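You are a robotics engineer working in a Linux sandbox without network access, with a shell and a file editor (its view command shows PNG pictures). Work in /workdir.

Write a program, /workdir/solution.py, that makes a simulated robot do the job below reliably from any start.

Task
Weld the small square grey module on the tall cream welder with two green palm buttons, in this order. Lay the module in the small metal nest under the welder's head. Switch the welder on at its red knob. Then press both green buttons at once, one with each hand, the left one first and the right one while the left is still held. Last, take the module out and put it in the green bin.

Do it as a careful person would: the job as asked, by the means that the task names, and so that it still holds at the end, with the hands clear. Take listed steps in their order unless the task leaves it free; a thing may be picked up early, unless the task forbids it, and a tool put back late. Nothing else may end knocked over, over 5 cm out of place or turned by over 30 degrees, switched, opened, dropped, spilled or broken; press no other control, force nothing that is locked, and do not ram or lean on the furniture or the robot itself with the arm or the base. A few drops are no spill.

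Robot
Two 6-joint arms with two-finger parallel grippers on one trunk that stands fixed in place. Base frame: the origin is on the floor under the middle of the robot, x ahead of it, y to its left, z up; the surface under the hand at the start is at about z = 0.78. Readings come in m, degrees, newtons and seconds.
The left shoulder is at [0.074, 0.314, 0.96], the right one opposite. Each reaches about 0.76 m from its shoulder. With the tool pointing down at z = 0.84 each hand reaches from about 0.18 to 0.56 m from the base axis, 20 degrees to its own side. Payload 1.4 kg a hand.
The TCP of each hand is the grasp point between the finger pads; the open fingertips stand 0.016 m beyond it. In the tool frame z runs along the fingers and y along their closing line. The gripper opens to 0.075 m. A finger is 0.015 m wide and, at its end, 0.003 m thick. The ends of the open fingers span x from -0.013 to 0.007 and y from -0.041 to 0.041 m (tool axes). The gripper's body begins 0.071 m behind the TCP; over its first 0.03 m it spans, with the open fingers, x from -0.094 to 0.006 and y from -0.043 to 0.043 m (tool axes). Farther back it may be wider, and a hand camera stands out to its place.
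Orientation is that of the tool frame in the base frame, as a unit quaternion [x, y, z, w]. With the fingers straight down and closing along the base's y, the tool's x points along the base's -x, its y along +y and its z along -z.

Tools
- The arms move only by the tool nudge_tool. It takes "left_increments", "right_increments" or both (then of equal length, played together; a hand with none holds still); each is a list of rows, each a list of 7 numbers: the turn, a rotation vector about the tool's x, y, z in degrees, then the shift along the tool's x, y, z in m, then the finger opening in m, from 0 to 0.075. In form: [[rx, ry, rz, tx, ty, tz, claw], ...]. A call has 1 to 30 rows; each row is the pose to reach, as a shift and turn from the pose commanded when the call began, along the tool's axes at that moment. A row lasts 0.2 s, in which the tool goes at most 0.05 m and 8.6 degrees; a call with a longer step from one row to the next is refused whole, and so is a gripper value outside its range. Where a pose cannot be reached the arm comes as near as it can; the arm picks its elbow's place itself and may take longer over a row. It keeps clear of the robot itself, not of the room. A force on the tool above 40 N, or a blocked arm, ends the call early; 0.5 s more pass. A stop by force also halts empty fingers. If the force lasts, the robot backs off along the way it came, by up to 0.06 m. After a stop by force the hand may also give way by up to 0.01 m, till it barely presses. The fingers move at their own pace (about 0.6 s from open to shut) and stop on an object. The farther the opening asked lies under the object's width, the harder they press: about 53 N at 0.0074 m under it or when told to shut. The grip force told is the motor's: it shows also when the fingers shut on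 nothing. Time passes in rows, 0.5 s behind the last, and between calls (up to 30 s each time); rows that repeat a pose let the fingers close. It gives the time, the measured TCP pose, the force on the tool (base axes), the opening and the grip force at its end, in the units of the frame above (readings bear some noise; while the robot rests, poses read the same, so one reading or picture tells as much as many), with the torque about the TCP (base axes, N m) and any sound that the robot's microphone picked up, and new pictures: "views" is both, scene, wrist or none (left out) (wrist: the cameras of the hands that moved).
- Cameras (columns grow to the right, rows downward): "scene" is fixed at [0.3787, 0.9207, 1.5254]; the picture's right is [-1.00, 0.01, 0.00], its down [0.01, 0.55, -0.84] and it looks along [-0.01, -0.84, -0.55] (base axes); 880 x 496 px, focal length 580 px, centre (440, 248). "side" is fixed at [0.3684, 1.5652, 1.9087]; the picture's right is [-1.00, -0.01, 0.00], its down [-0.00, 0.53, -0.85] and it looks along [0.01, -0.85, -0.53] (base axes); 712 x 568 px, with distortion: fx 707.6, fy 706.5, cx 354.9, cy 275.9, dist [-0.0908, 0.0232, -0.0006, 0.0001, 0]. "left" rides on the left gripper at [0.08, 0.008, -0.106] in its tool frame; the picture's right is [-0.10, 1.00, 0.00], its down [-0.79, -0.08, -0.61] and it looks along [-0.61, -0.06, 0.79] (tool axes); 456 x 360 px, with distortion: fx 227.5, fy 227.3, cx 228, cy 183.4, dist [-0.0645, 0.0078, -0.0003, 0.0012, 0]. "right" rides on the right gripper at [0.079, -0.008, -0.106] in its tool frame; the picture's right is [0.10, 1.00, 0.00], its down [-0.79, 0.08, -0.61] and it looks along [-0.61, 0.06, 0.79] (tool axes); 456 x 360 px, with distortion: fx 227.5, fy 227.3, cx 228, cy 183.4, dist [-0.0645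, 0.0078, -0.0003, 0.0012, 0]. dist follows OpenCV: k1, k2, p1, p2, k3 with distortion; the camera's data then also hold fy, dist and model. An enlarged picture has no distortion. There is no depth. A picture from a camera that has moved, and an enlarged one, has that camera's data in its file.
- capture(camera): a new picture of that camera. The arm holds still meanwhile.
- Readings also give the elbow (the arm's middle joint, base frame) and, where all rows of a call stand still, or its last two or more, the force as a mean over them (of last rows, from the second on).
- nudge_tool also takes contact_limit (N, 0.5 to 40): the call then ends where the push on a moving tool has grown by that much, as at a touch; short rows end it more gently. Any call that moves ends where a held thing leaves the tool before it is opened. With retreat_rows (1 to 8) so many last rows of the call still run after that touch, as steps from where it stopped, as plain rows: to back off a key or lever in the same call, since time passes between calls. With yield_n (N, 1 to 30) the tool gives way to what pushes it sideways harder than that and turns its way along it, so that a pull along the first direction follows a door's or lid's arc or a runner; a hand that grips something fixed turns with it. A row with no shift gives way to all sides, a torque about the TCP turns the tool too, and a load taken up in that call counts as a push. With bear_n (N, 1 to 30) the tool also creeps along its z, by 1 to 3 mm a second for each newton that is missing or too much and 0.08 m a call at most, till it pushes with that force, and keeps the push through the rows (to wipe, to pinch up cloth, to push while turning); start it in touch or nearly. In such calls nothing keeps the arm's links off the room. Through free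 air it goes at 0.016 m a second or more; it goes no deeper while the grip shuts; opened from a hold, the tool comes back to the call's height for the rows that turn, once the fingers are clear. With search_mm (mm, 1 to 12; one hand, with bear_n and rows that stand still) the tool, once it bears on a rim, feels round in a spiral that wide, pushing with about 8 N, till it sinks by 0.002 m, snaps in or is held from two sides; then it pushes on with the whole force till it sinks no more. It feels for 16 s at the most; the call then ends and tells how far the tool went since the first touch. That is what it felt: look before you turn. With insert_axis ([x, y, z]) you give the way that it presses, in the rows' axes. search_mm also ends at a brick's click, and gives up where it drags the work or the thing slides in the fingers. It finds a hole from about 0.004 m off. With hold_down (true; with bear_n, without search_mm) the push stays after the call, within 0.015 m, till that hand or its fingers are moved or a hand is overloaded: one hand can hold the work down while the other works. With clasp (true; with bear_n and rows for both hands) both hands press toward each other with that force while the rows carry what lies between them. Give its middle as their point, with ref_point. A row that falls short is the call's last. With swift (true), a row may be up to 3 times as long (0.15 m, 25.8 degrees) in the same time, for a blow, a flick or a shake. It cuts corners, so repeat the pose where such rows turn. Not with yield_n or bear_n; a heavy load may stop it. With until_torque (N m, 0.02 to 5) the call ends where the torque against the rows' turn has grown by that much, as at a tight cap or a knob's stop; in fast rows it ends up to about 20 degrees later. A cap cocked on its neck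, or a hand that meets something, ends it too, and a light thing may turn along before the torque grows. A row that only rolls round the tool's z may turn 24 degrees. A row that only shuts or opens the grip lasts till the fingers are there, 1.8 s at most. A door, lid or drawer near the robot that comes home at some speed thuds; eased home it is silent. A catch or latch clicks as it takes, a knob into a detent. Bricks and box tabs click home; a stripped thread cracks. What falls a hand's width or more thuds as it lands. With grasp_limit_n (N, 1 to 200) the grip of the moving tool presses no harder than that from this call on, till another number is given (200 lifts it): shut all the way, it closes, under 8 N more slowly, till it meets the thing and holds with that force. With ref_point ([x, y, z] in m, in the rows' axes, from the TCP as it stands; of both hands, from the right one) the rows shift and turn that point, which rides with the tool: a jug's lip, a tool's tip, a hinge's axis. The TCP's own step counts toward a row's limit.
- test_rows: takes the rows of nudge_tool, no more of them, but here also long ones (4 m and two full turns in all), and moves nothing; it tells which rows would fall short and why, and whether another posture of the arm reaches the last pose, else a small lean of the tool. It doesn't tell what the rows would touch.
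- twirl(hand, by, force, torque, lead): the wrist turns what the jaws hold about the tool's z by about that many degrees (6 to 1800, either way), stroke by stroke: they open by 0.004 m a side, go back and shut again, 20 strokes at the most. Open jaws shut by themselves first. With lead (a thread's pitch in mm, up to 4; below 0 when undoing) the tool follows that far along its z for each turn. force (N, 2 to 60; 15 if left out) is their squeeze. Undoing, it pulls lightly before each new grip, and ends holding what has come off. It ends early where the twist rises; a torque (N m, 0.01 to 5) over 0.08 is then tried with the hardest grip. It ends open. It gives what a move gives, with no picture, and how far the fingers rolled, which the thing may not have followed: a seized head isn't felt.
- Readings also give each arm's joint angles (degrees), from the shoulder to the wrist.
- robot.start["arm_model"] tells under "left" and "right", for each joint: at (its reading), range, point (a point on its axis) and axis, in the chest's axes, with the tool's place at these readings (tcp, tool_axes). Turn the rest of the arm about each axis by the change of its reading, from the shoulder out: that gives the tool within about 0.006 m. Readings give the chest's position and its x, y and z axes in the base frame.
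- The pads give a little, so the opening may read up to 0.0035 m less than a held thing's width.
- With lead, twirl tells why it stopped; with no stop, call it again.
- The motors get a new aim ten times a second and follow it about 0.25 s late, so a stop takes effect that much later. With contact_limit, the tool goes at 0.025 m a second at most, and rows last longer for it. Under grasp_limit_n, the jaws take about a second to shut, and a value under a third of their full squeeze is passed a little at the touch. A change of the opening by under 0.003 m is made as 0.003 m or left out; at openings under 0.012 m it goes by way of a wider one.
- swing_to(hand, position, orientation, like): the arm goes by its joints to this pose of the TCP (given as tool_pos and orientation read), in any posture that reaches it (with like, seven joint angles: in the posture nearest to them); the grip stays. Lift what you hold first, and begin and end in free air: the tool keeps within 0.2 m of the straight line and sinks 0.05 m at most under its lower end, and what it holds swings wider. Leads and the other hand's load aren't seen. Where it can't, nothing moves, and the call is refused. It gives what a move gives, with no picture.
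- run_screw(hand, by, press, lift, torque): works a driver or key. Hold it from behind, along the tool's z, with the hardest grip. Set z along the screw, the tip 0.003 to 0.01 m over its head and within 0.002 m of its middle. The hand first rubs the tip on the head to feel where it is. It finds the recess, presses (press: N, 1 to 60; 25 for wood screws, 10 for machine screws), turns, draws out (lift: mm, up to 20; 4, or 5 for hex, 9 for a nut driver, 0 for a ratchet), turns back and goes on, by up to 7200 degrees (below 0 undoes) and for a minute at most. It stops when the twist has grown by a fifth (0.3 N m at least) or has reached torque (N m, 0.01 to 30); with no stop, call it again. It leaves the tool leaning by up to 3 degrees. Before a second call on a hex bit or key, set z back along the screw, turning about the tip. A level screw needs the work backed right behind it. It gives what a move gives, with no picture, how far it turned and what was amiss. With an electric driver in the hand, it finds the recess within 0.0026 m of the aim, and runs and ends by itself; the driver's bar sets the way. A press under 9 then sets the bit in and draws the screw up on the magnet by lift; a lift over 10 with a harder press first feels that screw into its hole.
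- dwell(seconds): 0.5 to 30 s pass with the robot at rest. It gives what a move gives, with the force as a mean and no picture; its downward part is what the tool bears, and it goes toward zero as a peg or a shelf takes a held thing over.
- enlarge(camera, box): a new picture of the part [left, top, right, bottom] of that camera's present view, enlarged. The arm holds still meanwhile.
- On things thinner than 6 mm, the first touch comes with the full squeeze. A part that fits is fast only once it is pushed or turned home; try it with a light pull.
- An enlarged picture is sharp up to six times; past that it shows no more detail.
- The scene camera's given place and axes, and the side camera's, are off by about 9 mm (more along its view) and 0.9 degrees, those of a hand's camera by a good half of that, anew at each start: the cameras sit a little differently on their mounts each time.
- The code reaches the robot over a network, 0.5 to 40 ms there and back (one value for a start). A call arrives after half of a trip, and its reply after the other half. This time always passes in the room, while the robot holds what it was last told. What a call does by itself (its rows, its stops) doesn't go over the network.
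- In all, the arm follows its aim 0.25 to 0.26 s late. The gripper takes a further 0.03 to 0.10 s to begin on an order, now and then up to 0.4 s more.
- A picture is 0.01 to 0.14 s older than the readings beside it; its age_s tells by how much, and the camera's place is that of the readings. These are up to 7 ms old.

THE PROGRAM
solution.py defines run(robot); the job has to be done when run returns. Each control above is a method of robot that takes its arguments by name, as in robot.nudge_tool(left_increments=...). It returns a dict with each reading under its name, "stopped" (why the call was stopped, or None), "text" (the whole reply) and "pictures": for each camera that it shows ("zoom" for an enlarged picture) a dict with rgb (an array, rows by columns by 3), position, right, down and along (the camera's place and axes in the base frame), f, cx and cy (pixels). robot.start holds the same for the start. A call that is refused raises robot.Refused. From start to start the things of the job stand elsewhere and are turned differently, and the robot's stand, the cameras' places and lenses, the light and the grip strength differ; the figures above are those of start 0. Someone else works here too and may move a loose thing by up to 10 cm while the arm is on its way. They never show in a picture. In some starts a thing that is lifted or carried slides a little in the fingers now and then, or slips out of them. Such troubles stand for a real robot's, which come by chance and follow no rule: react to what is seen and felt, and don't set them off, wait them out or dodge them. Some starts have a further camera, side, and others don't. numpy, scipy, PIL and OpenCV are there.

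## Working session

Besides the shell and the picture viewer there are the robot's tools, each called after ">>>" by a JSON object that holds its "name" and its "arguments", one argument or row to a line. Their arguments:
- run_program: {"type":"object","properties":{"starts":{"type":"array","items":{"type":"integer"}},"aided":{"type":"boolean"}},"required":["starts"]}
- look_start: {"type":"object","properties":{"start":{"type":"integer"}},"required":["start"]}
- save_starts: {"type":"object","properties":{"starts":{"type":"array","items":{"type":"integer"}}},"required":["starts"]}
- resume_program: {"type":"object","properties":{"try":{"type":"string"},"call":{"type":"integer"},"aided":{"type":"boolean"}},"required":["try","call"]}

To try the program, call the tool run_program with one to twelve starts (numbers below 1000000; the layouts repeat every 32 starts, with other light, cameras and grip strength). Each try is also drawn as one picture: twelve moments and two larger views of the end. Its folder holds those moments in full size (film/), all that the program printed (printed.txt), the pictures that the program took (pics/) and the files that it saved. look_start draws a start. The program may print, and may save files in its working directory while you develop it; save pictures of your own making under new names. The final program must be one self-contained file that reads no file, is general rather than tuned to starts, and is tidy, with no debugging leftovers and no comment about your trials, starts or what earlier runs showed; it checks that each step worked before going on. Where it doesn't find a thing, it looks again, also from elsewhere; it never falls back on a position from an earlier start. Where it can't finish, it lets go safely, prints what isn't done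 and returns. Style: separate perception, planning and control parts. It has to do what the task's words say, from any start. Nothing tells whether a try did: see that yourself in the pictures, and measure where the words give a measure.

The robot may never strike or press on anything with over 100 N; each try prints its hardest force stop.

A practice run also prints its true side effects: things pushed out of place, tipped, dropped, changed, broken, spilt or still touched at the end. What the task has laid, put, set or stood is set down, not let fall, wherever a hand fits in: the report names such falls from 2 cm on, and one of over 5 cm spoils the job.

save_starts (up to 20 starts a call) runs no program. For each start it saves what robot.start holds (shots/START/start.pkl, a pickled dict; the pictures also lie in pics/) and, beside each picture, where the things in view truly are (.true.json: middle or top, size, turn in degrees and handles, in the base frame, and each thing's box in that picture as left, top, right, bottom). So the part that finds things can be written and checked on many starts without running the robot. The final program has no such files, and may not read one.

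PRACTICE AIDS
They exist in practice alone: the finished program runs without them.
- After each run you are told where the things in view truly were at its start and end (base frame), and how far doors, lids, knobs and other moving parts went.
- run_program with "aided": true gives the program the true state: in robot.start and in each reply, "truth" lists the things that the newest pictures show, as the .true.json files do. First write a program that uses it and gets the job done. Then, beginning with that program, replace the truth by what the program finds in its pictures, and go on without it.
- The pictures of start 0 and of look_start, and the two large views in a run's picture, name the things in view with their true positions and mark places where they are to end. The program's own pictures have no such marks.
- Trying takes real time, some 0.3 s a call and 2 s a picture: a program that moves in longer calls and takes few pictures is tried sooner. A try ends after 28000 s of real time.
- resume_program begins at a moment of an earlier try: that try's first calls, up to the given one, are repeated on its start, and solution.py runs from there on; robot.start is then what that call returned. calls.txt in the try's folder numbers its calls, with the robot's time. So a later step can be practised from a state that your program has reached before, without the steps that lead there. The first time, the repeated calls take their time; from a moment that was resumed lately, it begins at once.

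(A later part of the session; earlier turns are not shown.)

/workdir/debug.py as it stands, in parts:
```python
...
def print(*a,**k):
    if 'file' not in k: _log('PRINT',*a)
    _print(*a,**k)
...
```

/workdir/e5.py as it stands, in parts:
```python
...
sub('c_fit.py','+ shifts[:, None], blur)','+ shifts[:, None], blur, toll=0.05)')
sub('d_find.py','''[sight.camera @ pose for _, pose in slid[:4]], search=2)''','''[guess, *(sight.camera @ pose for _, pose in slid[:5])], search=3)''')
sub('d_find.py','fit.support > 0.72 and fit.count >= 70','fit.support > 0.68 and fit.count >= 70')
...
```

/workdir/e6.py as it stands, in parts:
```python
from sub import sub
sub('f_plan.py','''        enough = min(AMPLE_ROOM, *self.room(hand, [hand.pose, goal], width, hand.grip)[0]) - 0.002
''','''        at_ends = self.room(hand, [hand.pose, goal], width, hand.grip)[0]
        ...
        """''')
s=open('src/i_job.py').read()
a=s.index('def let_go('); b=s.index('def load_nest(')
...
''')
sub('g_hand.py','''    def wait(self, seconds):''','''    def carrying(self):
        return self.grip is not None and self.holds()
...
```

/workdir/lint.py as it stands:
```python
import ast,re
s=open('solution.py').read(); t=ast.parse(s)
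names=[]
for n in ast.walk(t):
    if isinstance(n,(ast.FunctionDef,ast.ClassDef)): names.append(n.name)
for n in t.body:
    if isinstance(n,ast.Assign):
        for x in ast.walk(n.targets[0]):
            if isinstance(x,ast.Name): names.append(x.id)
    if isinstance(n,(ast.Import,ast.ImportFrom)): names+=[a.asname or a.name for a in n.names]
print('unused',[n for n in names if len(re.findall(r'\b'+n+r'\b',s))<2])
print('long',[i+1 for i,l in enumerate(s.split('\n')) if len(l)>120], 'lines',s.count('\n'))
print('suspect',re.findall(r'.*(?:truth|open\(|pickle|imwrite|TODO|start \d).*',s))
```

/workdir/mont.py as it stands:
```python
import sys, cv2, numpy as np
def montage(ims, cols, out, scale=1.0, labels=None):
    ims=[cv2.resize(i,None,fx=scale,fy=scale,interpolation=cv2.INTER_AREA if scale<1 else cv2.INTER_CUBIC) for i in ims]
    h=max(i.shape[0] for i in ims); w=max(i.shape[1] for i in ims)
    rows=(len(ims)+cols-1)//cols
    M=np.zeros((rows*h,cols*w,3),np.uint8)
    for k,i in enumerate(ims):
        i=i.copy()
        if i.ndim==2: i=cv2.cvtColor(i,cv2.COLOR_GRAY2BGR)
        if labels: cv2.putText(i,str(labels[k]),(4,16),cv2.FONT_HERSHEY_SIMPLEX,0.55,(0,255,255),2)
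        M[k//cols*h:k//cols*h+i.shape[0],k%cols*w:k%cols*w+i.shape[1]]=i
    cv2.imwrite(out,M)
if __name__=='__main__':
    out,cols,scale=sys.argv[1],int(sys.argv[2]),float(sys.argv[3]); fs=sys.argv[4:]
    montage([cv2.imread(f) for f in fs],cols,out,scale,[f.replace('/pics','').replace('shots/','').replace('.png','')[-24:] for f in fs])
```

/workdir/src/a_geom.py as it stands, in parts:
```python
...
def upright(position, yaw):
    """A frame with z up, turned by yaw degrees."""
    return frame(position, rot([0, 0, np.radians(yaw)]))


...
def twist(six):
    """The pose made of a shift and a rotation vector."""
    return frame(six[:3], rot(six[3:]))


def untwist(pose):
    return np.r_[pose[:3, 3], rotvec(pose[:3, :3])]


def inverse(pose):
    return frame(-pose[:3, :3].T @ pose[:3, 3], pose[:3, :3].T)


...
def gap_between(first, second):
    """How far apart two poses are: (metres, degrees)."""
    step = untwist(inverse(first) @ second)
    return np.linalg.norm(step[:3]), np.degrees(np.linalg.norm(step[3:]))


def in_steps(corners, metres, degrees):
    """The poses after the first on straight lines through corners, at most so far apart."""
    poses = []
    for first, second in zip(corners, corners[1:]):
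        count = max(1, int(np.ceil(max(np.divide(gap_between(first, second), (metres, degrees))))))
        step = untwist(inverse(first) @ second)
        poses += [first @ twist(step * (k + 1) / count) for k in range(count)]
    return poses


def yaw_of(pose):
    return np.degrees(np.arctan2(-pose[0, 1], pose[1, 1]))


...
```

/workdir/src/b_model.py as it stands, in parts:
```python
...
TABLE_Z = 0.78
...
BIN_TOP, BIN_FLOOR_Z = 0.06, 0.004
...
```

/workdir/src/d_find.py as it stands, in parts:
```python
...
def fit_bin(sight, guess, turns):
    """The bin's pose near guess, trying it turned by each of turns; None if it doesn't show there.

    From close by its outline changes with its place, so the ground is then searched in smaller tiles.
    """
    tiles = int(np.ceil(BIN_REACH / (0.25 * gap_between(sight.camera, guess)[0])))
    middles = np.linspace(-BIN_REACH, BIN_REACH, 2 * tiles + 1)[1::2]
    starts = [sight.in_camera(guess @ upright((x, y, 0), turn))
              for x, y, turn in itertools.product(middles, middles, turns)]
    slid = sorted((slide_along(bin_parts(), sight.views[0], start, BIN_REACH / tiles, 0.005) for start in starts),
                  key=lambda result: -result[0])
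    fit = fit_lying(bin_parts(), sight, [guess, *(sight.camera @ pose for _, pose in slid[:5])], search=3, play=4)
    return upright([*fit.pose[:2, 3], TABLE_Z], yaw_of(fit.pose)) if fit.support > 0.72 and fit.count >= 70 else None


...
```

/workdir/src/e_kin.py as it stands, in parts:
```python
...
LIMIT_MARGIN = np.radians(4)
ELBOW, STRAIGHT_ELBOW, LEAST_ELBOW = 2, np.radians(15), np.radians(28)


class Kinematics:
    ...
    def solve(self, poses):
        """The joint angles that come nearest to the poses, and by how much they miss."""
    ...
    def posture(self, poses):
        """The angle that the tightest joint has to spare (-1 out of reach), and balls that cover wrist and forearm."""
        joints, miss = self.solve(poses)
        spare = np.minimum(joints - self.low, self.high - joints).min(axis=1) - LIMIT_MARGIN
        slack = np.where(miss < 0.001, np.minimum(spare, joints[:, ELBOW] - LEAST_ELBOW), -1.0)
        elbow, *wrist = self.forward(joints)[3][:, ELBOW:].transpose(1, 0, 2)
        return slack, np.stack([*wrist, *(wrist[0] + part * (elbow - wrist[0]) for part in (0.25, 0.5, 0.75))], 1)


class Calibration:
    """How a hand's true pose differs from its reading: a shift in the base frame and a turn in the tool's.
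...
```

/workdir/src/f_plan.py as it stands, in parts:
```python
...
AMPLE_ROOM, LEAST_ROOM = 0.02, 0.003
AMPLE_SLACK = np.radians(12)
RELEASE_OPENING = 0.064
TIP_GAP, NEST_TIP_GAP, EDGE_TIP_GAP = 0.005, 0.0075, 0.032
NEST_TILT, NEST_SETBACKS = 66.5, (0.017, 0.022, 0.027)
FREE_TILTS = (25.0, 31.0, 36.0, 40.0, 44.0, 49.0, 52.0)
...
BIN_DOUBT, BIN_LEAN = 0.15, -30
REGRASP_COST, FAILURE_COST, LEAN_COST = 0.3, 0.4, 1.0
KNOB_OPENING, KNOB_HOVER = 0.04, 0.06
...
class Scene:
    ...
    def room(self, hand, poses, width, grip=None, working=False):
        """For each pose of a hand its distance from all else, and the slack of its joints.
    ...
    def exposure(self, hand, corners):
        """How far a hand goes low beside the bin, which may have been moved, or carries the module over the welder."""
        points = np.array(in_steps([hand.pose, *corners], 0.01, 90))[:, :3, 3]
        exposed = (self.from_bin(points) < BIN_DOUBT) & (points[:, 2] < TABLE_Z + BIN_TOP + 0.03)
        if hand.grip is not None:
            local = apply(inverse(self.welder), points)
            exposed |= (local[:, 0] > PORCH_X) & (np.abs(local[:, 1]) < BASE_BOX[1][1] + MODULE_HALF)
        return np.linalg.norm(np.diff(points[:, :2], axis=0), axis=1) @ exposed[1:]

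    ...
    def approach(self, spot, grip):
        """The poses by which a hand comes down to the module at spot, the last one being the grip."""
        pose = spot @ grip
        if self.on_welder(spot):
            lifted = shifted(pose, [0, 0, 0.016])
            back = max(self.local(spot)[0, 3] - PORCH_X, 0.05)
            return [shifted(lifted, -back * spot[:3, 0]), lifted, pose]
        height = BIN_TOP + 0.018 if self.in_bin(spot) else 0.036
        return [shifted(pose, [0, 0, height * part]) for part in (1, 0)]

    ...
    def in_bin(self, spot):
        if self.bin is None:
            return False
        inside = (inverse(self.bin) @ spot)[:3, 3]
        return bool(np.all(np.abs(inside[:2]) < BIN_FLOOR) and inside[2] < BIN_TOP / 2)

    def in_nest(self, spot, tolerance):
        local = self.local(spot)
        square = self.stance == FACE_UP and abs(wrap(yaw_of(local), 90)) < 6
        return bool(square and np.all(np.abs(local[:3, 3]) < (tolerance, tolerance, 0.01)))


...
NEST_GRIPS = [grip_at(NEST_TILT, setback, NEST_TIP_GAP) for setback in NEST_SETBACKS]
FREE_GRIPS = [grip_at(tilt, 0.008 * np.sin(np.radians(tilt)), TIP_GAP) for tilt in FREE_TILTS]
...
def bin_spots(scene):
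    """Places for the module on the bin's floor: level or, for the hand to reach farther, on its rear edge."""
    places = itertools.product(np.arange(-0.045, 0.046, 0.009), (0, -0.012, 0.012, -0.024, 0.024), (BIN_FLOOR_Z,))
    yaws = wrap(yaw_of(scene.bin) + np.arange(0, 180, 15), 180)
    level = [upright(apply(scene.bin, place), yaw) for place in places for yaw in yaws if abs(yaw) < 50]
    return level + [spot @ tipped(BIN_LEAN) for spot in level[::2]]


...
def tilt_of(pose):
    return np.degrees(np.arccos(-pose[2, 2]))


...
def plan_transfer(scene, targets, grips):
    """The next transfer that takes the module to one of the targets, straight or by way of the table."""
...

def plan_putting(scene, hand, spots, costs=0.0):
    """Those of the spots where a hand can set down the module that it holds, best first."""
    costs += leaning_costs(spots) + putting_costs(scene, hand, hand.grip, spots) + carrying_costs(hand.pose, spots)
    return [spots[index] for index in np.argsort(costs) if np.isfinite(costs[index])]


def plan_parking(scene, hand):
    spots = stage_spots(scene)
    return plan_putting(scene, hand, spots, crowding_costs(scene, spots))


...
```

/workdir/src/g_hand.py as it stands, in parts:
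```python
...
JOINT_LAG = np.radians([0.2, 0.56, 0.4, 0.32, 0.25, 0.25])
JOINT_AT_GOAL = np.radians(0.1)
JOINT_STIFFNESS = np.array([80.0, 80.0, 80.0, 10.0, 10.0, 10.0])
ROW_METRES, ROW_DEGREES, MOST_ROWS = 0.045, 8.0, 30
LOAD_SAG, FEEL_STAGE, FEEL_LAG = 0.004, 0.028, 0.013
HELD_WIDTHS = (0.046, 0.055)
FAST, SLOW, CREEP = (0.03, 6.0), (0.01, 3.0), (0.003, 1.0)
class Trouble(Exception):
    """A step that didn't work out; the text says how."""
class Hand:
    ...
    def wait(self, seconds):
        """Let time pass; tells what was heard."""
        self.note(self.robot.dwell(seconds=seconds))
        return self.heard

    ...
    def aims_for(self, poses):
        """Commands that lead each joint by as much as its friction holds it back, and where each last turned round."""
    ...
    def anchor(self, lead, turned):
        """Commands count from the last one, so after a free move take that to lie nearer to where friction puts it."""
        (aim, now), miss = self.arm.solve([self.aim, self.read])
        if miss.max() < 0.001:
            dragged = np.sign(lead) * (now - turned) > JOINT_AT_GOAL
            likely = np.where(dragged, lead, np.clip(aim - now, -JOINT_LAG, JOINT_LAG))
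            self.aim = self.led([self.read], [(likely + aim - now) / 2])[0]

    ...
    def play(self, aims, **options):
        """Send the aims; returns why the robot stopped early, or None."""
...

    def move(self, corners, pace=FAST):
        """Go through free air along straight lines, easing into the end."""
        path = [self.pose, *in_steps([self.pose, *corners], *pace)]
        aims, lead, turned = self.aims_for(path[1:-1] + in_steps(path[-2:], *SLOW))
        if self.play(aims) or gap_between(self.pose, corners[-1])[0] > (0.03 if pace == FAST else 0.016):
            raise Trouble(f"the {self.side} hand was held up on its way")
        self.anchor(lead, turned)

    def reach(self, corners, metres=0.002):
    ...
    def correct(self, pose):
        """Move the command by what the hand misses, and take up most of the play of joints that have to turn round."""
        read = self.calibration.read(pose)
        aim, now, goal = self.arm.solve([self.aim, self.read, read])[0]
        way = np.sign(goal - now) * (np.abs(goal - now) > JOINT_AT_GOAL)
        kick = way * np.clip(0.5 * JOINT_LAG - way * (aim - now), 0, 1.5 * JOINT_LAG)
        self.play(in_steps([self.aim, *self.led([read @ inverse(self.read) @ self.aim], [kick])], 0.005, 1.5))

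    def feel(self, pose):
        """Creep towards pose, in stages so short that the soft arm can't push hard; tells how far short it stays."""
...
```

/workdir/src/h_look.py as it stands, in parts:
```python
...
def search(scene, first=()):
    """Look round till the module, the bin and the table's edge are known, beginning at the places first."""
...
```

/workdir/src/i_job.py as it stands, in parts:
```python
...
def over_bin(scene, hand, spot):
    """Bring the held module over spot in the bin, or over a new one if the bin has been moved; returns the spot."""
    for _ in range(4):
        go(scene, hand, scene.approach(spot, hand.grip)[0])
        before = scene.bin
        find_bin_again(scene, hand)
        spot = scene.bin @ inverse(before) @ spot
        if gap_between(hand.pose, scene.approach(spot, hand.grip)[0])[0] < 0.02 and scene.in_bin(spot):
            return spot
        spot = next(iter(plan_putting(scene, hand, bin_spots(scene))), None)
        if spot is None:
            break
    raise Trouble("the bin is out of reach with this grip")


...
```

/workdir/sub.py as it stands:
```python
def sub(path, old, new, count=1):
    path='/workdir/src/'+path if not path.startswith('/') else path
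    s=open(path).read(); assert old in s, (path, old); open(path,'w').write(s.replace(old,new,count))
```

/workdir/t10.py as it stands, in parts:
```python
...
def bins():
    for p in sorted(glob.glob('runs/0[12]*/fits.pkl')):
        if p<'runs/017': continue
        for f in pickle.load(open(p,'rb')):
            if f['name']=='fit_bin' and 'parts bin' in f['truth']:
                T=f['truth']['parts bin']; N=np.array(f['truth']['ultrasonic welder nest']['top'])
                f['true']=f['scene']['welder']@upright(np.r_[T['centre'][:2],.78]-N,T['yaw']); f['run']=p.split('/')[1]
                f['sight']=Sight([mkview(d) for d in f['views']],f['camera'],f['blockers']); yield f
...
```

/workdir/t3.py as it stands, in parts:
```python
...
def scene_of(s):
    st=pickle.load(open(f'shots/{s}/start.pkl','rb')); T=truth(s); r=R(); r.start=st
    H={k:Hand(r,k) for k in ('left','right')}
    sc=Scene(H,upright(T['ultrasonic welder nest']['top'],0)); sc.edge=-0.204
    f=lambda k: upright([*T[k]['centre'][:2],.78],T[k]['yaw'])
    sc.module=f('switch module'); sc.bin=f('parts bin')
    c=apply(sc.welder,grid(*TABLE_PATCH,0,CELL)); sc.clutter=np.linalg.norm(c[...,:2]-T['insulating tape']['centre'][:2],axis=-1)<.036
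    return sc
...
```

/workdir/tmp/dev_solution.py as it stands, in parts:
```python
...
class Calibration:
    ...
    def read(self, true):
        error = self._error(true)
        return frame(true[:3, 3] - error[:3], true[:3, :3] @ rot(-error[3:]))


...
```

```bash
cd /workdir/runs/042_start153 && python3 ../../mont.py ../../tmp/m.png 3 0.75 f036*.jpg f037*.jpg f038*.jpg f039*.jpg f049*.jpg f050*.jpg
```

```text
(no output)
```

View /workdir/tmp/m.png

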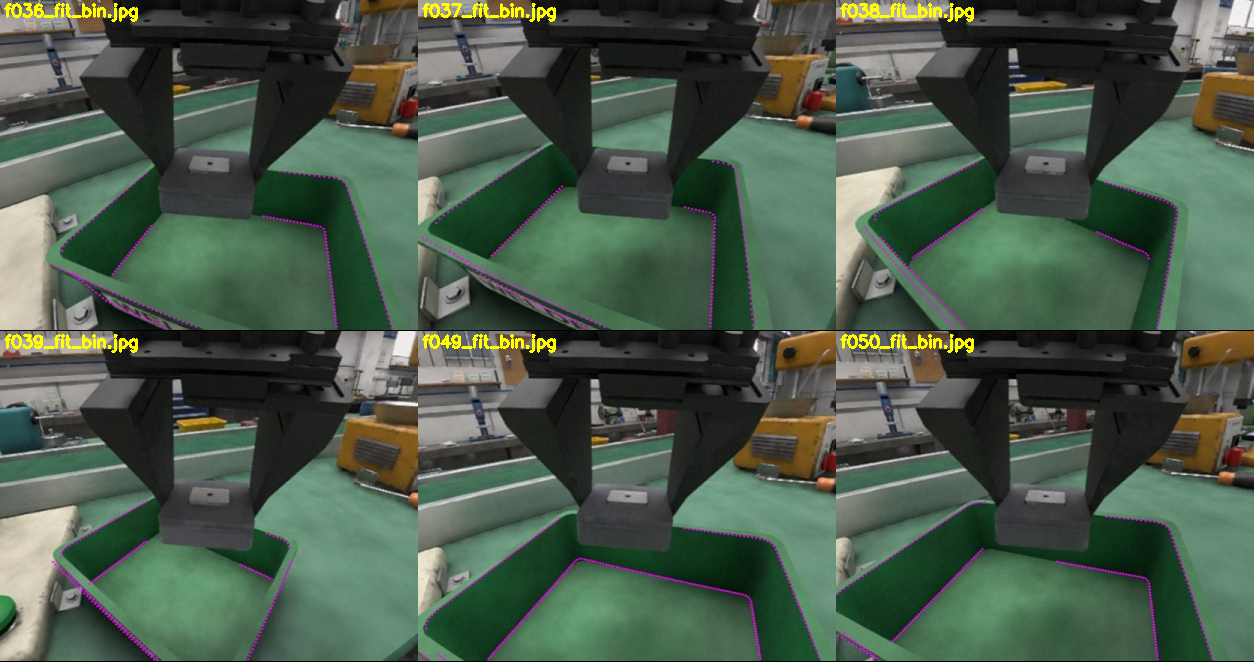

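```bash
cd /workdir && cat > t59.py <<'E'
import glob,re,numpy as np
np.set_printoptions(precision=1,suppress=True,linewidth=220)
takes=[];bins=[];downs=[]
for f in sorted(glob.glob('runs/0[34]*/log.txt')):
    L=open(f).read().splitlines()
    for i,l in enumerate(L):
        m=re.search(r'feel (\w+) short (-?[\d.]+)',l)
        if m and i+1<len(L) and 'opening' in L[i+1] and ' 0.0 ->' in L[i+1]: takes.append((float(m[2]),f.split('/')[1]))
        elif m and i+1<len(L) and 'PRINT' in L[i+1]: print(f.split('/')[1],l[:110],L[i+1][10:])
        m=re.search(r'fit_bin sup ([\d.]+) n (\d+).*tilt ([\d.]+) err \[\s*(-?[\d.]+)\s+(-?[\d.]+)\s+(-?[\d.]+)\s*\] (-?[\d.]+)',l)
        if m: bins.append([float(x) for x in m.groups()]+[f.split('/')[1],L[i-1].split()[2:4]])
t=np.array([x[0] for x in takes]); print(len(t),np.percentile(t,[1,10,50,90,99,100]),[x for x in takes if x[0]>4.5])
B=np.array([b[:7] for b in bins]); good=(np.hypot(B[:,3],B[:,4])<35)&(abs(B[:,6])<8)
print(len(B),good.sum())
for b,g in zip(bins,good):
    if (g and b[0]<0.76 and b[1]>=70) or (not g and b[0]>0.5 and b[1]>=60): print('good' if g else 'BAD ',b)
E
python3 t59.py | cut -c1-170 | head -100; cat t53.py | head -60
```

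```text
035_start48 [274   368] feel right short 72.8 miss [ 3.7 -0.  72.7] rot [ 0.1 -1.  -0.3] TRUE [  21. -270.   27.] yaw 10 t ] PRINT Trying again: something is in the way u
042_start153 [231   343] feel right short 77.9 miss [ 9.8  0.5 77.5] rot [-1.3 -1.9  0.9] TRUE [ -28. -293.   21.] yaw -41  ] PRINT Trying again: something is in the way 
132 [-2.6 -0.6  0.6  2.2  4.2  4.4] []
195 193
good [0.67, 99.0, 0.6, 4.2, -2.9, 0.4, 0.5, '031_start22', ['38]', 'f8']]
BAD  [0.95, 228.0, 0.9, -17.9, -90.1, 1.1, -2.9, '033_start25', ['127]', 'f36']]
good [0.71, 209.0, 0.7, 0.8, 2.1, -0.6, -1.2, '033_start25', ['f99', 'fit_welder']]
good [0.49, 194.0, 1.2, -3.0, -10.1, 3.1, -1.0, '033_start25', ['go<over_bin', 'right']]
good [0.75, 96.0, 0.1, 21.2, -8.9, 1.3, 0.2, '033_start25', ['go<find_bin_again', 'right']]
good [0.36, 166.0, 0.4, 25.6, -5.2, 2.2, -0.3, '033_start25', ['go<over_bin', 'right']]
BAD  [0.59, 178.0, 0.8, -63.4, -26.4, 5.6, -1.2, '033_start25', ['go<find_bin_again', 'right']]
good [0.52, 201.0, 1.1, -7.0, -0.3, 3.6, -1.1, '033_start25', ['go<over_bin', 'right']]
good [0.53, 181.0, 0.7, -15.8, -1.4, -0.6, -0.5, '033_start25', ['go<find_bin_again', 'right']]
good [0.57, 136.0, 0.4, -19.4, -18.3, -0.7, 0.2, '033_start25', ['go<find_bin_again', 'right']]
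good [0.56, 201.0, 1.9, 1.0, -8.3, 5.6, -0.9, '033_start25', ['go<over_bin', 'right']]
good [0.55, 187.0, 0.5, -9.4, -7.5, 0.2, -0.2, '033_start25', ['go<find_bin_again', 'right']]
good [0.61, 135.0, 0.1, -18.7, -14.2, -0.3, 0.3, '033_start25', ['go<find_bin_again', 'right']]
good [0.55, 203.0, 1.8, 1.1, -7.9, 5.6, -0.8, '033_start25', ['go<over_bin', 'right']]
good [0.59, 167.0, 1.3, -5.9, -6.2, -2.3, -0.3, '033_start25', ['go<find_bin_again', 'right']]
good [0.64, 149.0, 0.3, -16.8, -13.8, -1.7, 0.1, '033_start25', ['go<find_bin_again', 'right']]
good [0.54, 200.0, 1.6, 0.7, -8.8, 5.0, -1.0, '033_start25', ['go<over_bin', 'right']]
good [0.6, 159.0, 1.2, -5.0, -6.7, -2.1, -0.0, '033_start25', ['go<find_bin_again', 'right']]
good [0.57, 148.0, 0.1, -17.2, -14.4, -0.9, 0.3, '033_start25', ['go<find_bin_again', 'right']]
good [0.56, 199.0, 1.7, 0.1, -7.9, 4.7, -0.9, '033_start25', ['go<over_bin', 'right']]
good [0.61, 158.0, 1.3, -5.3, -6.1, -2.4, -0.2, '033_start25', ['go<find_bin_again', 'right']]
good [0.6, 146.0, 0.1, -17.2, -13.6, -1.1, 0.2, '033_start25', ['go<find_bin_again', 'right']]
good [0.5, 219.0, 1.3, -17.7, 22.0, 2.8, -1.1, '033_start25', ['go<over_bin', 'right']]
good [0.58, 159.0, 1.2, -4.2, -7.5, -2.7, -0.2, '033_start25', ['go<find_bin_again', 'right']]
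good [0.53, 159.0, 0.2, -17.1, -14.5, -1.4, 0.4, '033_start25', ['go<find_bin_again', 'right']]
good [0.54, 202.0, 1.7, -0.1, -7.9, 4.3, -0.9, '033_start25', ['go<over_bin', 'right']]
good [0.62, 151.0, 1.4, -4.5, -7.3, -2.9, -0.1, '033_start25', ['go<find_bin_again', 'right']]
good [0.6, 150.0, 0.1, -16.8, -14.4, -1.8, 0.2, '033_start25', ['go<find_bin_again', 'right']]
good [0.54, 200.0, 1.6, 0.9, -8.7, 5.1, -0.8, '033_start25', ['go<over_bin', 'right']]
good [0.61, 162.0, 1.2, -4.9, -6.8, -2.1, -0.2, '033_start25', ['go<find_bin_again', 'right']]
good [0.62, 149.0, 0.2, -16.6, -14.9, -1.5, 0.3, '033_start25', ['go<find_bin_again', 'right']]
good [0.56, 200.0, 1.8, 0.1, -8.9, 4.8, -0.9, '033_start25', ['go<over_bin', 'right']]
good [0.61, 159.0, 1.3, -5.4, -7.0, -2.3, -0.3, '033_start25', ['go<find_bin_again', 'right']]
good [0.62, 146.0, 0.2, -17.5, -14.7, -1.5, 0.3, '033_start25', ['go<find_bin_again', 'right']]
good [0.56, 202.0, 1.8, -0.1, -7.7, 4.5, -0.9, '033_start25', ['go<over_bin', 'right']]
good [0.62, 162.0, 1.3, -5.6, -6.4, -2.4, -0.3, '033_start25', ['go<find_bin_again', 'right']]
good [0.62, 149.0, 0.2, -17.1, -13.2, -1.7, 0.2, '033_start25', ['go<find_bin_again', 'right']]
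good [0.56, 212.0, 1.4, -13.6, 18.4, 4.0, -1.0, '033_start25', ['go<over_bin', 'right']]
good [0.62, 162.0, 1.3, -4.9, -5.2, -2.2, -0.3, '033_start25', ['go<find_bin_again', 'right']]
good [0.59, 142.0, 0.1, -17.1, -13.4, -1.1, 0.2, '033_start25', ['go<find_bin_again', 'right']]
good [0.52, 201.0, 1.7, 1.2, -8.9, 5.9, -1.0, '033_start25', ['go<over_bin', 'right']]
good [0.61, 109.0, 0.1, 14.2, 3.3, 0.8, 0.3, '033_start25', ['go<find_bin_again', 'right']]
good [0.64, 145.0, 0.3, -16.1, -14.5, -1.3, 0.2, '033_start25', ['go<find_bin_again', 'right']]
good [0.55, 202.0, 1.7, 1.2, -8.6, 5.2, -0.8, '033_start25', ['go<over_bin', 'right']]
good [0.62, 160.0, 1.2, -4.7, -7.3, -2.1, -0.4, '033_start25', ['go<find_bin_again', 'right']]
good [0.61, 148.0, 0.1, -16.5, -13.9, -1.4, 0.2, '033_start25', ['go<find_bin_again', 'right']]
good [0.66, 256.0, 0.9, -0.4, 2.3, 0.7, -1.0, '033_start25', ['f298', 'fit_welder']]
good [0.67, 123.0, 0.9, 8.9, -11.1, -3.3, 0.3, '035_start58', ['go<over_bin', 'right']]
good [0.75, 173.0, 1.7, 8.2, -11.0, -0.7, 0.1, '035_start58', ['go<find_bin_again', 'right']]
good [0.72, 214.0, 2.2, 8.4, -11.8, -3.8, 0.1, '035_start58', ['go<over_bin', 'right']]
good [0.7, 255.0, 2.0, 13.6, 3.4, -9.0, -1.0, '040_start138', ['86]', 'f24']]
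good [0.73, 239.0, 0.5, 15.2, -1.3, -10.0, 0.1, '040_start138', ['91]', 'f26']]
good [0.68, 261.0, 1.8, 5.2, -0.4, 5.3, -1.2, '042_start153', ['visit<inspect_bin', 'right']]
good [0.73, 203.0, 4.8, 1.7, -10.7, 5.6, -1.8, '042_start153', ['go<over_bin', 'right']]
good [0.71, 193.0, 2.3, 9.3, -8.9, 6.5, -1.0, '042_start153', ['go<over_bin', 'right']]
good [0.72, 178.0, 4.0, -0.4, -8.0, 5.6, -1.0, '042_start153', ['go<find_bin_again', 'right']]
good [0.71, 189.0, 3.4, 0.3, -12.9, 1.4, -1.6, '042_start153', ['go<find_bin_again', 'right']]
from t3 import *
from multiprocessing import Pool
def work(s):
    sc=scene_of(s); rng=np.random.default_rng(s); res=[]; B=sc.bin; sk=skin([slab(*BIN_HALF,.01,(0,BIN_TOP))])
    while len(res)<int(sys.argv[1]):
        a=rng.uniform(0,6.283); d=rng.uniform(0.05,0.1)
        p=upright(B[:3,3]+[d*np.cos(a),d*np.sin(a),0],yaw_of(B)+rng.uniform(-10,10)); pts=apply(p,sk)
        if apply(inverse(sc.welder),pts)[:,0].min()<-0.215: continue
        if box_distance(pts,sc.welder,welder_boxes(),np.zeros(len(pts),bool)).min()<0.004: continue
        sc.bin=p; sc.module=sc.welder; t=plan_transfer(sc,bin_spots(sc),FREE_GRIPS); L=sc.local(p)
        res.append((s,p,t is not None,f'{s} abs({p[0,3]:.3f},{p[1,3]:.3f}) rel({L[0,3]:.3f},{L[1,3]:.3f}) yaw {wrap(yaw_of(p),180):.0f} {show(sc,t)}'))
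    return res
if __name__=='__main__':
    R=sum(Pool(2).map(work,range(32)),[])
    pickle.dump([r[:3] for r in R],open('tmp/movedbin.pkl','wb'))
    print(len(R),'fail',sum(not r[2] for r in R))
    for r in R:
        if not r[2]: print(r[3])
```

```bash
cd /workdir && sed -n 217,226p runs/042_start153/calls.txt && cat > solution.py <<'E'
import numpy as np
def run(robot):
    np.set_printoptions(precision=1,suppress=True,linewidth=200)
    r=robot.start; print(r['t'],np.array(r['right_tool_pos'])*1e3,r['right_joint angles'])
    for i in range(10):
        r=robot.dwell(seconds=0.5); print(r['t'],np.array(r['right_tool_pos'])*1e3,r['right_joint angles'])
E
```

```text
217 325.8 s nudge_tool
218 327.1 s nudge_tool
219 330.9 s nudge_tool
220 331.9 s dwell
221 331.9 s capture
222 334.6 s nudge_tool
223 335.6 s dwell
224 335.6 s capture
225 337.4 s nudge_tool
226 338.4 s nudge_tool
```

>>> {"name": "resume_program", "arguments": {
  "try": "042_start153",
  "call": 219,
  "aided": true
}}

```text
start 153: the program ran to its end; ended at 341 s after 10 calls; force stops 0; side effects: body is still touched; picture: runs/043_start153/film.png
truly, at the start (base frame, m): switch module middle [0.519, 0.292, 0.79], turned 123.0 degrees; ultrasonic welder nest top [0.64, 0.0, 0.825], turned -90.0 degrees; ultrasonic welder power switch middle [0.589, 0.0, 1.07], turned to -0.0 degrees (shut 0.0, open 90.0); ultrasonic welder left palm button middle [0.59, 0.115, 0.822], slid to -0.0 (shut 0.0, open 0.004); ultrasonic welder right palm button middle [0.59, -0.115, 0.822], slid to -0.0 (shut 0.0, open 0.004); parts bin middle [0.597, -0.281, 0.81], turned -146.0 degrees; insulating tape middle [0.605, 0.36, 0.789], turned 0.0 degrees; ultrasonic welder tool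 middle [0.64, 0.0, 0.91], slid to -0.0 (shut 0.0, open 0.012); ultrasonic welder ram middle [0.64, 0.0, 1.008], slid to -0.0 (shut 0.0, open 0.06)
truly, at the end (base frame, m): switch module middle [0.597, -0.296, 0.861], turned 50.0 degrees; ultrasonic welder nest top [0.64, 0.0, 0.825], turned -90.0 degrees; ultrasonic welder power switch middle [0.589, 0.0, 1.07], turned to 90.0 degrees (shut 0.0, open 90.0); ultrasonic welder left palm button middle [0.59, 0.115, 0.822], slid to -0.0 (shut 0.0, open 0.004); ultrasonic welder right palm button middle [0.59, -0.115, 0.822], slid to -0.0 (shut 0.0, open 0.004); parts bin middle [0.597, -0.281, 0.81], turned -146.0 degrees; ultrasonic welder tool middle [0.64, 0.0, 0.91], slid to -0.0 (shut 0.0, open 0.012); ultrasonic welder ram middle [0.64, 0.0, 1.008], slid to -0.0 (shut 0.0, open 0.06); insulating tape middle [0.605, 0.36, 0.789], turned 0.0 degrees; cross screwdriver middle [0.6, -0.73, 0.795], turned 15.0 degrees
truly, parts that move: ultrasonic welder power switch turns from 0 (shut) to 90 (open) degrees: -0 at the start, -0 to 90 on the way, 90 at the end; ultrasonic welder left palm button slides from 0 (shut) to 4 (open) mm: -0 at the start, -0 to 4 on the way, -0 at the end; ultrasonic welder right palm button slides from 0 (shut) to 4 (open) mm: -0 at the start, -0 to 4 on the way, -0 at the end; ultrasonic welder tool slides from 0 (shut) to 12 (open) mm: -0 at the start, -0 to 6.8 on the way, -0 at the end; ultrasonic welder ram slides from 0 (shut) to 60 (open) mm: -0 at the start, -0 to 60 on the way, -0 at the end
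330.9 [ 602.  -298.4  864.9] [1.5, 60.4, 0.0, 39.8, 62.1, 103.6, 38.3]
331.9 [ 605.7 -298.5  868.2] [1.5, 60.6, 0.0, 38.9, 62.0, 103.6, 38.4]
332.9 [ 604.2 -298.4  865.8] [1.5, 60.6, 0.0, 39.4, 61.9, 103.6, 38.4]
333.9 [ 604.1 -298.4  865.8] [1.5, 60.6, 0.0, 39.4, 61.9, 103.6, 38.4]
335.0 [ 604.1 -298.5  865.7] [1.5, 60.6, 0.0, 39.4, 61.9, 103.6, 38.4]
336.0 [ 604.1 -298.6  865.7] [1.5, 60.6, 0.0, 39.4, 61.9, 103.6, 38.3]
337.0 [ 604.  -298.6  865.7] [1.5, 60.6, 0.0, 39.4, 61.9, 103.6, 38.3]
338.0 [ 604.  -298.7  865.6] [1.5, 60.5, 0.0, 39.5, 61.9, 103.6, 38.3]
339.0 [ 604.  -298.7  865.6] [1.5, 60.5, 0.0, 39.5, 61.9, 103.6, 38.3]
340.0 [ 603.9 -298.8  865.5] [1.5, 60.5, 0.0, 39.5, 61.9, 103.6, 38.3]
341.0 [ 603.9 -298.8  865.5] [1.4, 60.5, 0.0, 39.5, 61.9, 103.6, 38.3]
```

```bash
cd /workdir && cat t3.py dev.py sub.py
```

```text
from dev import *
class R: pass
def scene_of(s):
    st=pickle.load(open(f'shots/{s}/start.pkl','rb')); T=truth(s); r=R(); r.start=st
    H={k:Hand(r,k) for k in ('left','right')}
    sc=Scene(H,upright(T['ultrasonic welder nest']['top'],0)); sc.edge=-0.204
    f=lambda k: upright([*T[k]['centre'][:2],.78],T[k]['yaw'])
    sc.module=f('switch module'); sc.bin=f('parts bin')
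    c=apply(sc.welder,grid(*TABLE_PATCH,0,CELL)); sc.clutter=np.linalg.norm(c[...,:2]-T['insulating tape']['centre'][:2],axis=-1)<.036
    return sc
def show(sc,t):
    if t is None: return 'NONE'
    L=sc.local(t.target); tilt=np.degrees(np.arccos(-t.grip[2,2]))
    return f'{t.hand.side[0]}{tilt:.0f} y{yaw_of(t.source):.0f}->({L[0,3]:.2f},{L[1,3]:.2f},{yaw_of(L):.0f}) c{t.cost:.1f} d{1e3*sc.room(t.hand,sc.approach(t.source,t.grip),.075,None,True)[0].min():.0f}/{1e3*sc.room(t.hand,sc.approach(t.target,t.grip),RELEASE_OPENING,t.grip,True)[0].min():.0f}'
if __name__=='__main__':
  for s in map(int,sys.argv[1:]):
    sc=scene_of(s); out=[]; t0=time.time()
    for targets,grips,done in (([sc.welder],NEST_GRIPS,lambda: sc.in_nest(sc.module,.004)),(bin_spots(sc),FREE_GRIPS,lambda: sc.in_bin(sc.module))):
        for k in range(4):
            t=plan_transfer(sc,targets,grips); out.append(show(sc,t))
            if t is None: sc.module=sc.welder; break
            sc.module=t.target
            if done(): break
    print(s,' | '.join(out),round(time.time()-t0),flush=True)
import json, pickle, glob, os, sys, time
for _f in sorted(glob.glob('/workdir/src/*.py')): exec(compile(open(_f).read(),_f,'exec'))
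from mont import montage
np.set_printoptions(precision=4, suppress=True, linewidth=200)
def truth(s):
    T={}
    for f in glob.glob(f'/workdir/shots/{s}/pics/*.true.json'):
        j=json.load(open(f))
        L=j if isinstance(j,list) else j.get('things',j)
        if isinstance(L,dict): T.update(L)
        else: T.update({t['name']:t for t in L})
    return T
def draw(parts,view,pose,blockers=(),s=1,flip=False,gamma=1.0,im=None,col=(255,0,255)):
    if im is None:
        im=cv2.resize((255*(view.rgb[...,::-1]/255.)**gamma).astype(np.uint8),None,fx=s,fy=s,interpolation=cv2.INTER_CUBIC)
    o=outline_of(parts,view,pose,blockers)
    for p in view.project(apply(pose,o.points)):
        cv2.circle(im,tuple(np.round(((p+0.5)*s-0.5)*16).astype(int)),10,col,-1,cv2.LINE_AA,4)
    return im[::-1,::-1].copy() if flip else im
def mkview(d):
    v=View.__new__(View); v.__dict__.update(d); return v
def survey(pattern='runs/01[23]_start*/log.pkl'):
    for f in sorted(glob.glob(pattern)):
        T,log=pickle.load(open(f,'rb'))
        for tag,side,views,cam,bl,fit,W,pose,read in log:
            yield f.split('/')[1],T,tag,side,Sight([mkview(d) for d in views],cam,bl),fit,W
def sub(path, old, new, count=1):
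    path='/workdir/src/'+path if not path.startswith('/') else path
    s=open(path).read(); assert old in s, (path, old); open(path,'w').write(s.replace(old,new,count))
```

```bash
cd /workdir && cat > t60.py <<'E'
from t3 import *
from multiprocessing import Pool
def elbow(sc,hand,poses): return np.degrees(hand.arm.solve(poses)[0][:,ELBOW].min())
def work(s):
    sc=scene_of(s); out=[]
    for targets,grips,done in (([sc.welder],NEST_GRIPS,lambda: sc.in_nest(sc.module,.004)),(bin_spots(sc),FREE_GRIPS,lambda: sc.in_bin(sc.module))):
        for k in range(4):
            t=plan_transfer(sc,targets,grips)
            if t is None: out.append('NONE'); sc.module=sc.welder; break
            d=[1e3*sc.room(t.hand,sc.approach(t.source,t.grip),.075,None,True)[0].min(),1e3*sc.room(t.hand,sc.approach(t.target,t.grip),RELEASE_OPENING,t.grip,True)[0].min()]
            out.append(f'{t.hand.side[0]}{tilt_of(t.grip):.0f}{"L"*int(t.target[2,2]<.99)} e{elbow(sc,t.hand,sc.approach(t.source,t.grip)):.0f}/{elbow(sc,t.hand,sc.approach(t.target,t.grip)):.0f} d{d[0]:.0f}/{d[1]:.0f}')
            sc.module=t.target
            if done(): break
    return f'{s} '+' | '.join(out)
if __name__=='__main__':
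    for l in Pool(2).map(work,range(32),1): print(l)
E
time python3 t60.py > tmp/plans_before.txt
python3 - <<'E'
from sub import sub
sub('e_kin.py','''ELBOW, STRAIGHT_ELBOW, LEAST_ELBOW = 2, np.radians(15), np.radians(28)
''','''AMPLE_SLACK = np.radians(12)
ELBOW = 2
STRAIGHT_ELBOW, LEAST_ELBOW, EASY_ELBOW = np.radians([15, 28, 55])
''')
sub('f_plan.py','AMPLE_SLACK = np.radians(12)\n','')
sub('e_kin.py','''        """The angle that the tightest joint has to spare (-1 out of reach), and balls that cover wrist and forearm."""
        joints, miss = self.solve(poses)
        spare = np.minimum(joints - self.low, self.high - joints).min(axis=1) - LIMIT_MARGIN
        slack = np.where(miss < 0.001, np.minimum(spare, joints[:, ELBOW] - LEAST_ELBOW), -1.0)
''','''        """The angle that the tightest joint has to spare (-1 out of reach), and balls that cover wrist and forearm.

        A nearly straight arm follows its aim badly, so the elbow's angle counts as ample only from EASY_ELBOW on.
        """
        joints, miss = self.solve(poses)
        spare = np.minimum(joints - self.low, self.high - joints).min(axis=1) - LIMIT_MARGIN
        bent = AMPLE_SLACK * (joints[:, ELBOW] - LEAST_ELBOW) / (EASY_ELBOW - LEAST_ELBOW)
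        slack = np.where(miss < 0.001, np.minimum(spare, bent), -1.0)
''')
sub('f_plan.py','height = BIN_TOP + 0.018 if','height = BIN_TOP + 0.03 if')
sub('f_plan.py','(points[:, 2] < TABLE_Z + BIN_TOP + 0.03)','(points[:, 2] < TABLE_Z + BIN_TOP + 0.05)')
E
time python3 t60.py > tmp/plans_after.txt; paste -d'\n' tmp/plans_before.txt tmp/plans_after.txt
```

```text
0 l25 e61/111 d45/24 | l67 e155/110 d27/9 | l67 e110/133 d10/24 | r25 e55/88 d31/21
0 l25 e61/111 d45/24 | l67 e155/110 d27/9 | l67 e110/133 d10/24 | r25 e55/86 d31/21
1 l67 e122/70 d27/9 | l67 e70/94 d10/24 | r25 e41/53 d35/16
1 l67 e122/70 d27/9 | l67 e70/79 d10/18 | r25 e46/50 d24/16
2 l25 e56/73 d34/24 | l67 e126/57 d27/9 | l67 e57/101 d10/24 | r31 e46/38 d36/22
2 l25 e56/73 d34/24 | l67 e126/57 d27/9 | l67 e57/101 d10/24 | r40 e66/50 d37/21
3 l67 e141/88 d16/9 | l67 e88/114 d10/24 | r25 e54/55 d28/22
3 l67 e141/88 d16/9 | l67 e88/114 d10/24 | r25 e54/53 d28/22
4 l44 e66/96 d14/24 | l67 e116/57 d27/9 | l67 e57/101 d10/24 | r31 e46/74 d36/22
4 l44 e66/96 d14/24 | l67 e116/57 d27/9 | l67 e57/88 d10/18 | r31 e53/72 d25/22
5 l67 e131/77 d27/9 | r67 e77/127 d10/24 | r25 e79/76 d35/21
5 l67 e131/77 d27/9 | r67 e77/127 d10/24 | r25 e79/74 d35/21
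6 l67 e134/80 d27/9 | l67 e80/82 d10/18 | r25 e42/44 d27/19
6 l67 e134/80 d27/9 | l67 e80/105 d10/24 | r36 e51/56 d37/16
7 l67 e119/80 d16/9 | l67 e80/93 d10/18 | r31 e45/41 d25/22
7 l67 e119/80 d16/9 | l67 e80/97 d10/24 | r31 e54/51 d36/22
8 l25 e58/97 d37/24 | l67 e144/96 d27/9 | l67 e96/97 d10/24 | r52 e110/39 d35/8
8 l25 e58/97 d37/24 | l67 e144/96 d27/9 | l67 e96/97 d10/24 | r25L e74/46 d35/10
9 l40 e44/98 d29/24 | l67 e127/70 d27/9 | l67 e70/94 d10/24 | r44 e81/37 d38/23
9 l44 e54/103 d29/24 | l67 e127/70 d27/9 | l67 e70/94 d10/24 | r49 e87/53 d37/15
10 l40 e47/92 d39/24 | l67 e122/57 d27/9 | l67 e57/109 d10/24 | r36 e41/68 d37/19
10 l44 e58/97 d29/24 | l67 e122/57 d27/9 | l67 e57/109 d10/24 | r40 e52/70 d37/21
11 l67 e135/96 d20/9 | l67 e96/86 d10/27 | r25 e82/45 d37/19
11 l67 e135/96 d20/9 | l67 e96/86 d10/27 | r25 e82/57 d37/16
12 l36 e47/79 d22/24 | l67 e116/57 d27/9 | l67 e57/80 d10/24 | r31 e70/43 d36/14
12 l40 e58/85 d22/24 | l67 e116/57 d27/9 | l67 e57/80 d10/24 | r36 e79/50 d37/13
13 l67 e121/88 d27/9 | l67 e88/95 d10/24 | r25 e77/68 d35/16
13 l67 e121/88 d27/9 | l67 e88/95 d10/24 | r25 e77/66 d35/16
14 l25 e65/97 d45/24 | l67 e144/96 d27/9 | l67 e96/97 d10/24 | r52 e110/34 d35/8
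14 l25 e65/97 d45/24 | l67 e144/96 d27/9 | l67 e96/97 d10/24 | r25L e75/42 d35/10
15 l67 e135/77 d27/9 | l67 e77/112 d10/24 | r25 e58/76 d28/21
15 l67 e135/77 d27/9 | l67 e77/112 d10/24 | r25 e58/74 d28/21
16 l25 e68/84 d36/24 | l67 e132/62 d27/9 | r67 e88/129 d10/24 | r31 e90/42 d36/21
16 l25 e68/84 d36/24 | l67 e132/62 d27/9 | r67 e88/129 d10/24 | r40 e101/57 d37/20
17 r67 e112/77 d27/9 | l67 e77/42 d10/27 | r36 e110/52 d42/16
17 r67 e112/77 d27/9 | r67 e77/145 d10/27 | r36 e113/50 d42/16
18 l40 e46/98 d39/24 | l67 e127/70 d27/9 | l67 e70/94 d10/24 | r36 e68/45 d37/13
18 l44 e57/103 d29/24 | l67 e127/70 d27/9 | l67 e70/94 d10/24 | r40 e74/46 d37/13
19 l67 e142/77 d27/9 | l67 e77/92 d10/24 | r25 e79/59 d35/19
19 l67 e142/77 d27/9 | l67 e77/92 d10/24 | r25 e79/56 d35/19
20 l25 e42/79 d45/24 | l67 e131/80 d27/9 | l67 e80/105 d10/24 | r40 e60/45 d37/13
20 l31 e59/89 d42/24 | l67 e131/80 d27/9 | l67 e80/105 d10/24 | r40 e60/42 d37/13
21 l67 e99/77 d21/9 | l67 e77/63 d10/24 | r25 e91/45 d35/29
21 l67 e99/77 d21/9 | l67 e77/63 d10/24 | r25 e91/54 d35/19
22 l25 e46/92 d45/24 | l67 e139/88 d27/9 | l67 e88/105 d10/24 | r25 e67/57 d35/21
22 l31 e63/101 d44/24 | l67 e139/88 d27/9 | l67 e88/105 d10/24 | r25 e67/54 d35/21
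23 l67 e150/110 d27/9 | l67 e110/114 d10/27 | r25 e54/51 d45/21
23 l67 e150/110 d27/9 | l67 e110/101 d10/27 | r25 e59/54 d45/29
24 l25 e60/92 d40/24 | l67 e139/88 d27/9 | l67 e88/105 d10/24 | r25 e67/50 d35/16
24 l25 e60/92 d40/24 | l67 e139/88 d27/9 | l67 e88/105 d10/24 | r25 e67/47 d35/16
25 l67 e133/77 d27/9 | l67 e77/92 d10/24 | r25 e79/44 d35/29
25 l67 e133/77 d27/9 | l67 e77/92 d10/24 | r25 e79/54 d35/19
26 l25 e72/107 d22/24 | l67 e150/102 d27/9 | l67 e102/77 d10/27 | r25 e105/64 d37/19
26 l25 e72/107 d22/24 | l67 e150/102 d27/9 | l67 e102/77 d10/27 | r25 e105/62 d37/19
27 l67 e122/57 d28/9 | r67 e57/132 d10/27 | r31 e90/40 d44/22
27 l67 e122/57 d28/9 | r67 e57/132 d10/27 | r31 e90/52 d44/21
28 l67 e99/88 d27/9 | l67 e88/46 d10/27 | r25 e94/40 d45/29
28 l67 e99/88 d27/9 | l67 e88/69 d10/27 | r31 e100/55 d44/22
29 l44 e82/104 d16/24 | l67 e123/70 d27/9 | l67 e70/94 d10/24 | r31 e57/46 d36/21
29 l44 e82/104 d16/24 | l67 e123/70 d27/9 | l67 e70/94 d10/24 | r36 e68/51 d37/20
30 l31 e57/85 d44/24 | l67 e127/70 d27/9 | l67 e70/103 d10/24 | r40 e63/42 d37/17
30 l31 e57/85 d44/24 | l67 e127/70 d27/9 | l67 e70/103 d10/24 | r44 e70/45 d38/16
31 l25 e75/111 d32/24 | l67 e155/110 d27/9 | l67 e110/116 d10/24 | r25 e81/98 d35/16
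31 l25 e75/111 d32/24 | l67 e155/110 d27/9 | l67 e110/116 d10/24 | r25 e81/96 d35/16
real	3m37.660s
user	6m50.364s
sys	0m12.054s

real	3m40.029s
user	6m53.246s
sys	0m12.485s
```

```bash
cd /workdir && python3 - <<'E'
from sub import sub
sub('g_hand.py','LOAD_SAG, FEEL_STAGE, FEEL_LAG = 0.004, 0.028, 0.013','LOAD_SAG, FEEL_STAGE, FEEL_LAG = 0.004, 0.028, 0.018')
sub('g_hand.py','''    def move(self, corners, pace=FAST):
        """Go through free air along straight lines, easing into the end."""
        path = [self.pose, *in_steps([self.pose, *corners], *pace)]
        aims, lead, turned = self.aims_for(path[1:-1] + in_steps(path[-2:], *SLOW))
        if self.play(aims) or gap_between(self.pose, corners[-1])[0] > (0.03 if pace == FAST else 0.016):
            raise Trouble(f"the {self.side} hand was held up on its way")
        self.anchor(lead, turned)
''','''    def paced(self, corners, pace):
        """The poses after the first on straight lines through corners, so close that no joint has to hurry."""
        path = [corners[0], *in_steps(corners, *pace)]
        turns = np.abs(np.diff(self.arm.solve([self.calibration.read(pose) for pose in path])[0], axis=0))
        counts = np.ceil(np.degrees(turns.max(axis=1)) / (JOINT_HASTE * pace[1]))
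        return [pose for *ends, count in zip(path, path[1:], counts) for pose in between(*ends, count)]

    def settle(self):
        """A nearly straight arm swings on after a move; wait till it is still."""
        for _ in range(3 if self.arm.solve([self.read])[0][0, ELBOW] < EASY_ELBOW else 0):
            before = self.read
            self.wait(0.5)
            if gap_between(before, self.read)[0] < 0.001:
                return

    def move(self, corners, pace=FAST):
        """Go through free air along straight lines, easing into the end."""
        path = [self.pose, *self.paced([self.pose, *corners], pace)]
        aims, lead, turned = self.aims_for(path[1:-1] + self.paced(path[-2:], SLOW))
        if self.play(aims) or gap_between(self.pose, corners[-1])[0] > (0.03 if pace == FAST else 0.016):
            raise Trouble(f"the {self.side} hand was held up on its way")
        self.settle()
        self.anchor(lead, turned)
''')
sub('g_hand.py','''[kick])], 0.005, 1.5))
''','''[kick])], 0.005, 1.5))
        self.settle()
''')
sub('g_hand.py','JOINT_AT_GOAL = np.radians(0.1)\n','JOINT_AT_GOAL = np.radians(0.1)\nJOINT_HASTE = 1.3\n')
sub('a_geom.py','''def in_steps(corners, metres, degrees):
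    """The poses after the first on straight lines through corners, at most so far apart."""
    poses = []
    for first, second in zip(corners, corners[1:]):
        count = max(1, int(np.ceil(max(np.divide(gap_between(first, second), (metres, degrees))))))
        step = untwist(inverse(first) @ second)
        poses += [first @ twist(step * (k + 1) / count) for k in range(count)]
    return poses
''','''def between(first, second, steps):
    """Evenly spaced poses after first, up to second; steps is rounded up."""
    count, whole = max(1, int(np.ceil(steps))), untwist(inverse(first) @ second)
    return [first @ twist(whole * (k + 1) / count) for k in range(count)]


def in_steps(corners, metres, degrees):
    """The poses after the first on straight lines through corners, at most so far apart."""
    return [pose for ends in zip(corners, corners[1:])
            for pose in between(*ends, max(np.divide(gap_between(*ends), (metres, degrees))))]
''')
sub('g_hand.py','''        counts = np.ceil(np.degrees(turns.max(axis=1)) / (JOINT_HASTE * pace[1]))
        return [pose for *ends, count in zip(path, path[1:], counts) for pose in between(*ends, count)]''','''        splits = np.degrees(turns.max(axis=1)) / (JOINT_HASTE * pace[1])
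        return [pose for piece in zip(path, path[1:], splits) for pose in between(*piece)]''')
sub('d_find.py','''    return upright([*fit.pose[:2, 3], TABLE_Z], yaw_of(fit.pose)) if fit.support > 0.72 and fit.count >= 70 else None
''','''    found = upright([*fit.pose[:2, 3], TABLE_Z], yaw_of(fit.pose))
    as_expected = np.all(np.less(gap_between(found, guess), (0.025, 6)))
    return found if fit.support > (0.62 if as_expected else 0.72) and fit.count >= 70 else None
''')
sub('i_job.py','''        spot = scene.bin @ inverse(before) @ spot
        if gap_between(hand.pose, scene.approach(spot, hand.grip)[0])[0] < 0.02 and scene.in_bin(spot):
            return spot
        spot = next(iter(plan_putting(scene, hand, bin_spots(scene))), None)
        if spot is None:
            break
''','''        spot = plan_bin_spot(scene, hand, scene.bin @ inverse(before) @ spot)
        if spot is None:
            break
        if gap_between(hand.pose, scene.approach(spot, hand.grip)[0])[0] < 0.02:
            return spot
''')
sub('f_plan.py','''def plan_putting(scene, hand, spots, costs=0.0):
    """Those of the spots where a hand can set down the module that it holds, best first."""
    costs += leaning''','''def plan_putting(scene, hand, spots, costs):
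    """Those of the spots where a hand can set down the module that it holds, best first, adding to the given costs."""
    costs += leaning''')
sub('f_plan.py','''def plan_parking(''','''def plan_bin_spot(scene, hand, planned):
    """The planned spot in the bin, or another one if that is clearly better; None if there is none."""
    spots = [planned, *bin_spots(scene)]
    return next(iter(plan_putting(scene, hand, spots, REPLAN_COST * (np.arange(len(spots)) > 0))), None)


def plan_parking(''')
sub('f_plan.py','REGRASP_COST, FAILURE_COST, LEAN_COST = 0.3, 0.4, 1.0','REGRASP_COST, REPLAN_COST, FAILURE_COST, LEAN_COST = 0.3, 0.3, 0.4, 1.0')
E
./build.sh final && python3 lint.py && ./build.sh; cat sm.sh
```

```text
unused []
long [] lines 2031
suspect []
#!/bin/sh
# sm.sh RUNNO : one short block per start
for d in /workdir/runs/$1_start*; do echo "== $(basename $d) $(tail -1 $d/log.txt)"; grep -hE 'PLAN|Trying|Stopped|STOPPED|wasn|TEXT' $d/log.txt | sed 's/  */ /g; s/\[ /[/g; s/edge -0.[0-9]*//; s/\(\.[0-9]\)[0-9]\{3,\}/\1/g; s/TEXT heard: //; s/the force on the tool changed.*//' | cut -c1-130 | awk '{ if ($0 ~ /\] (click|thud)/) {printf "%s; ", $0; f=1} else { if(f) print ""; f=0; print } } END{if(f) print ""}'; done
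```

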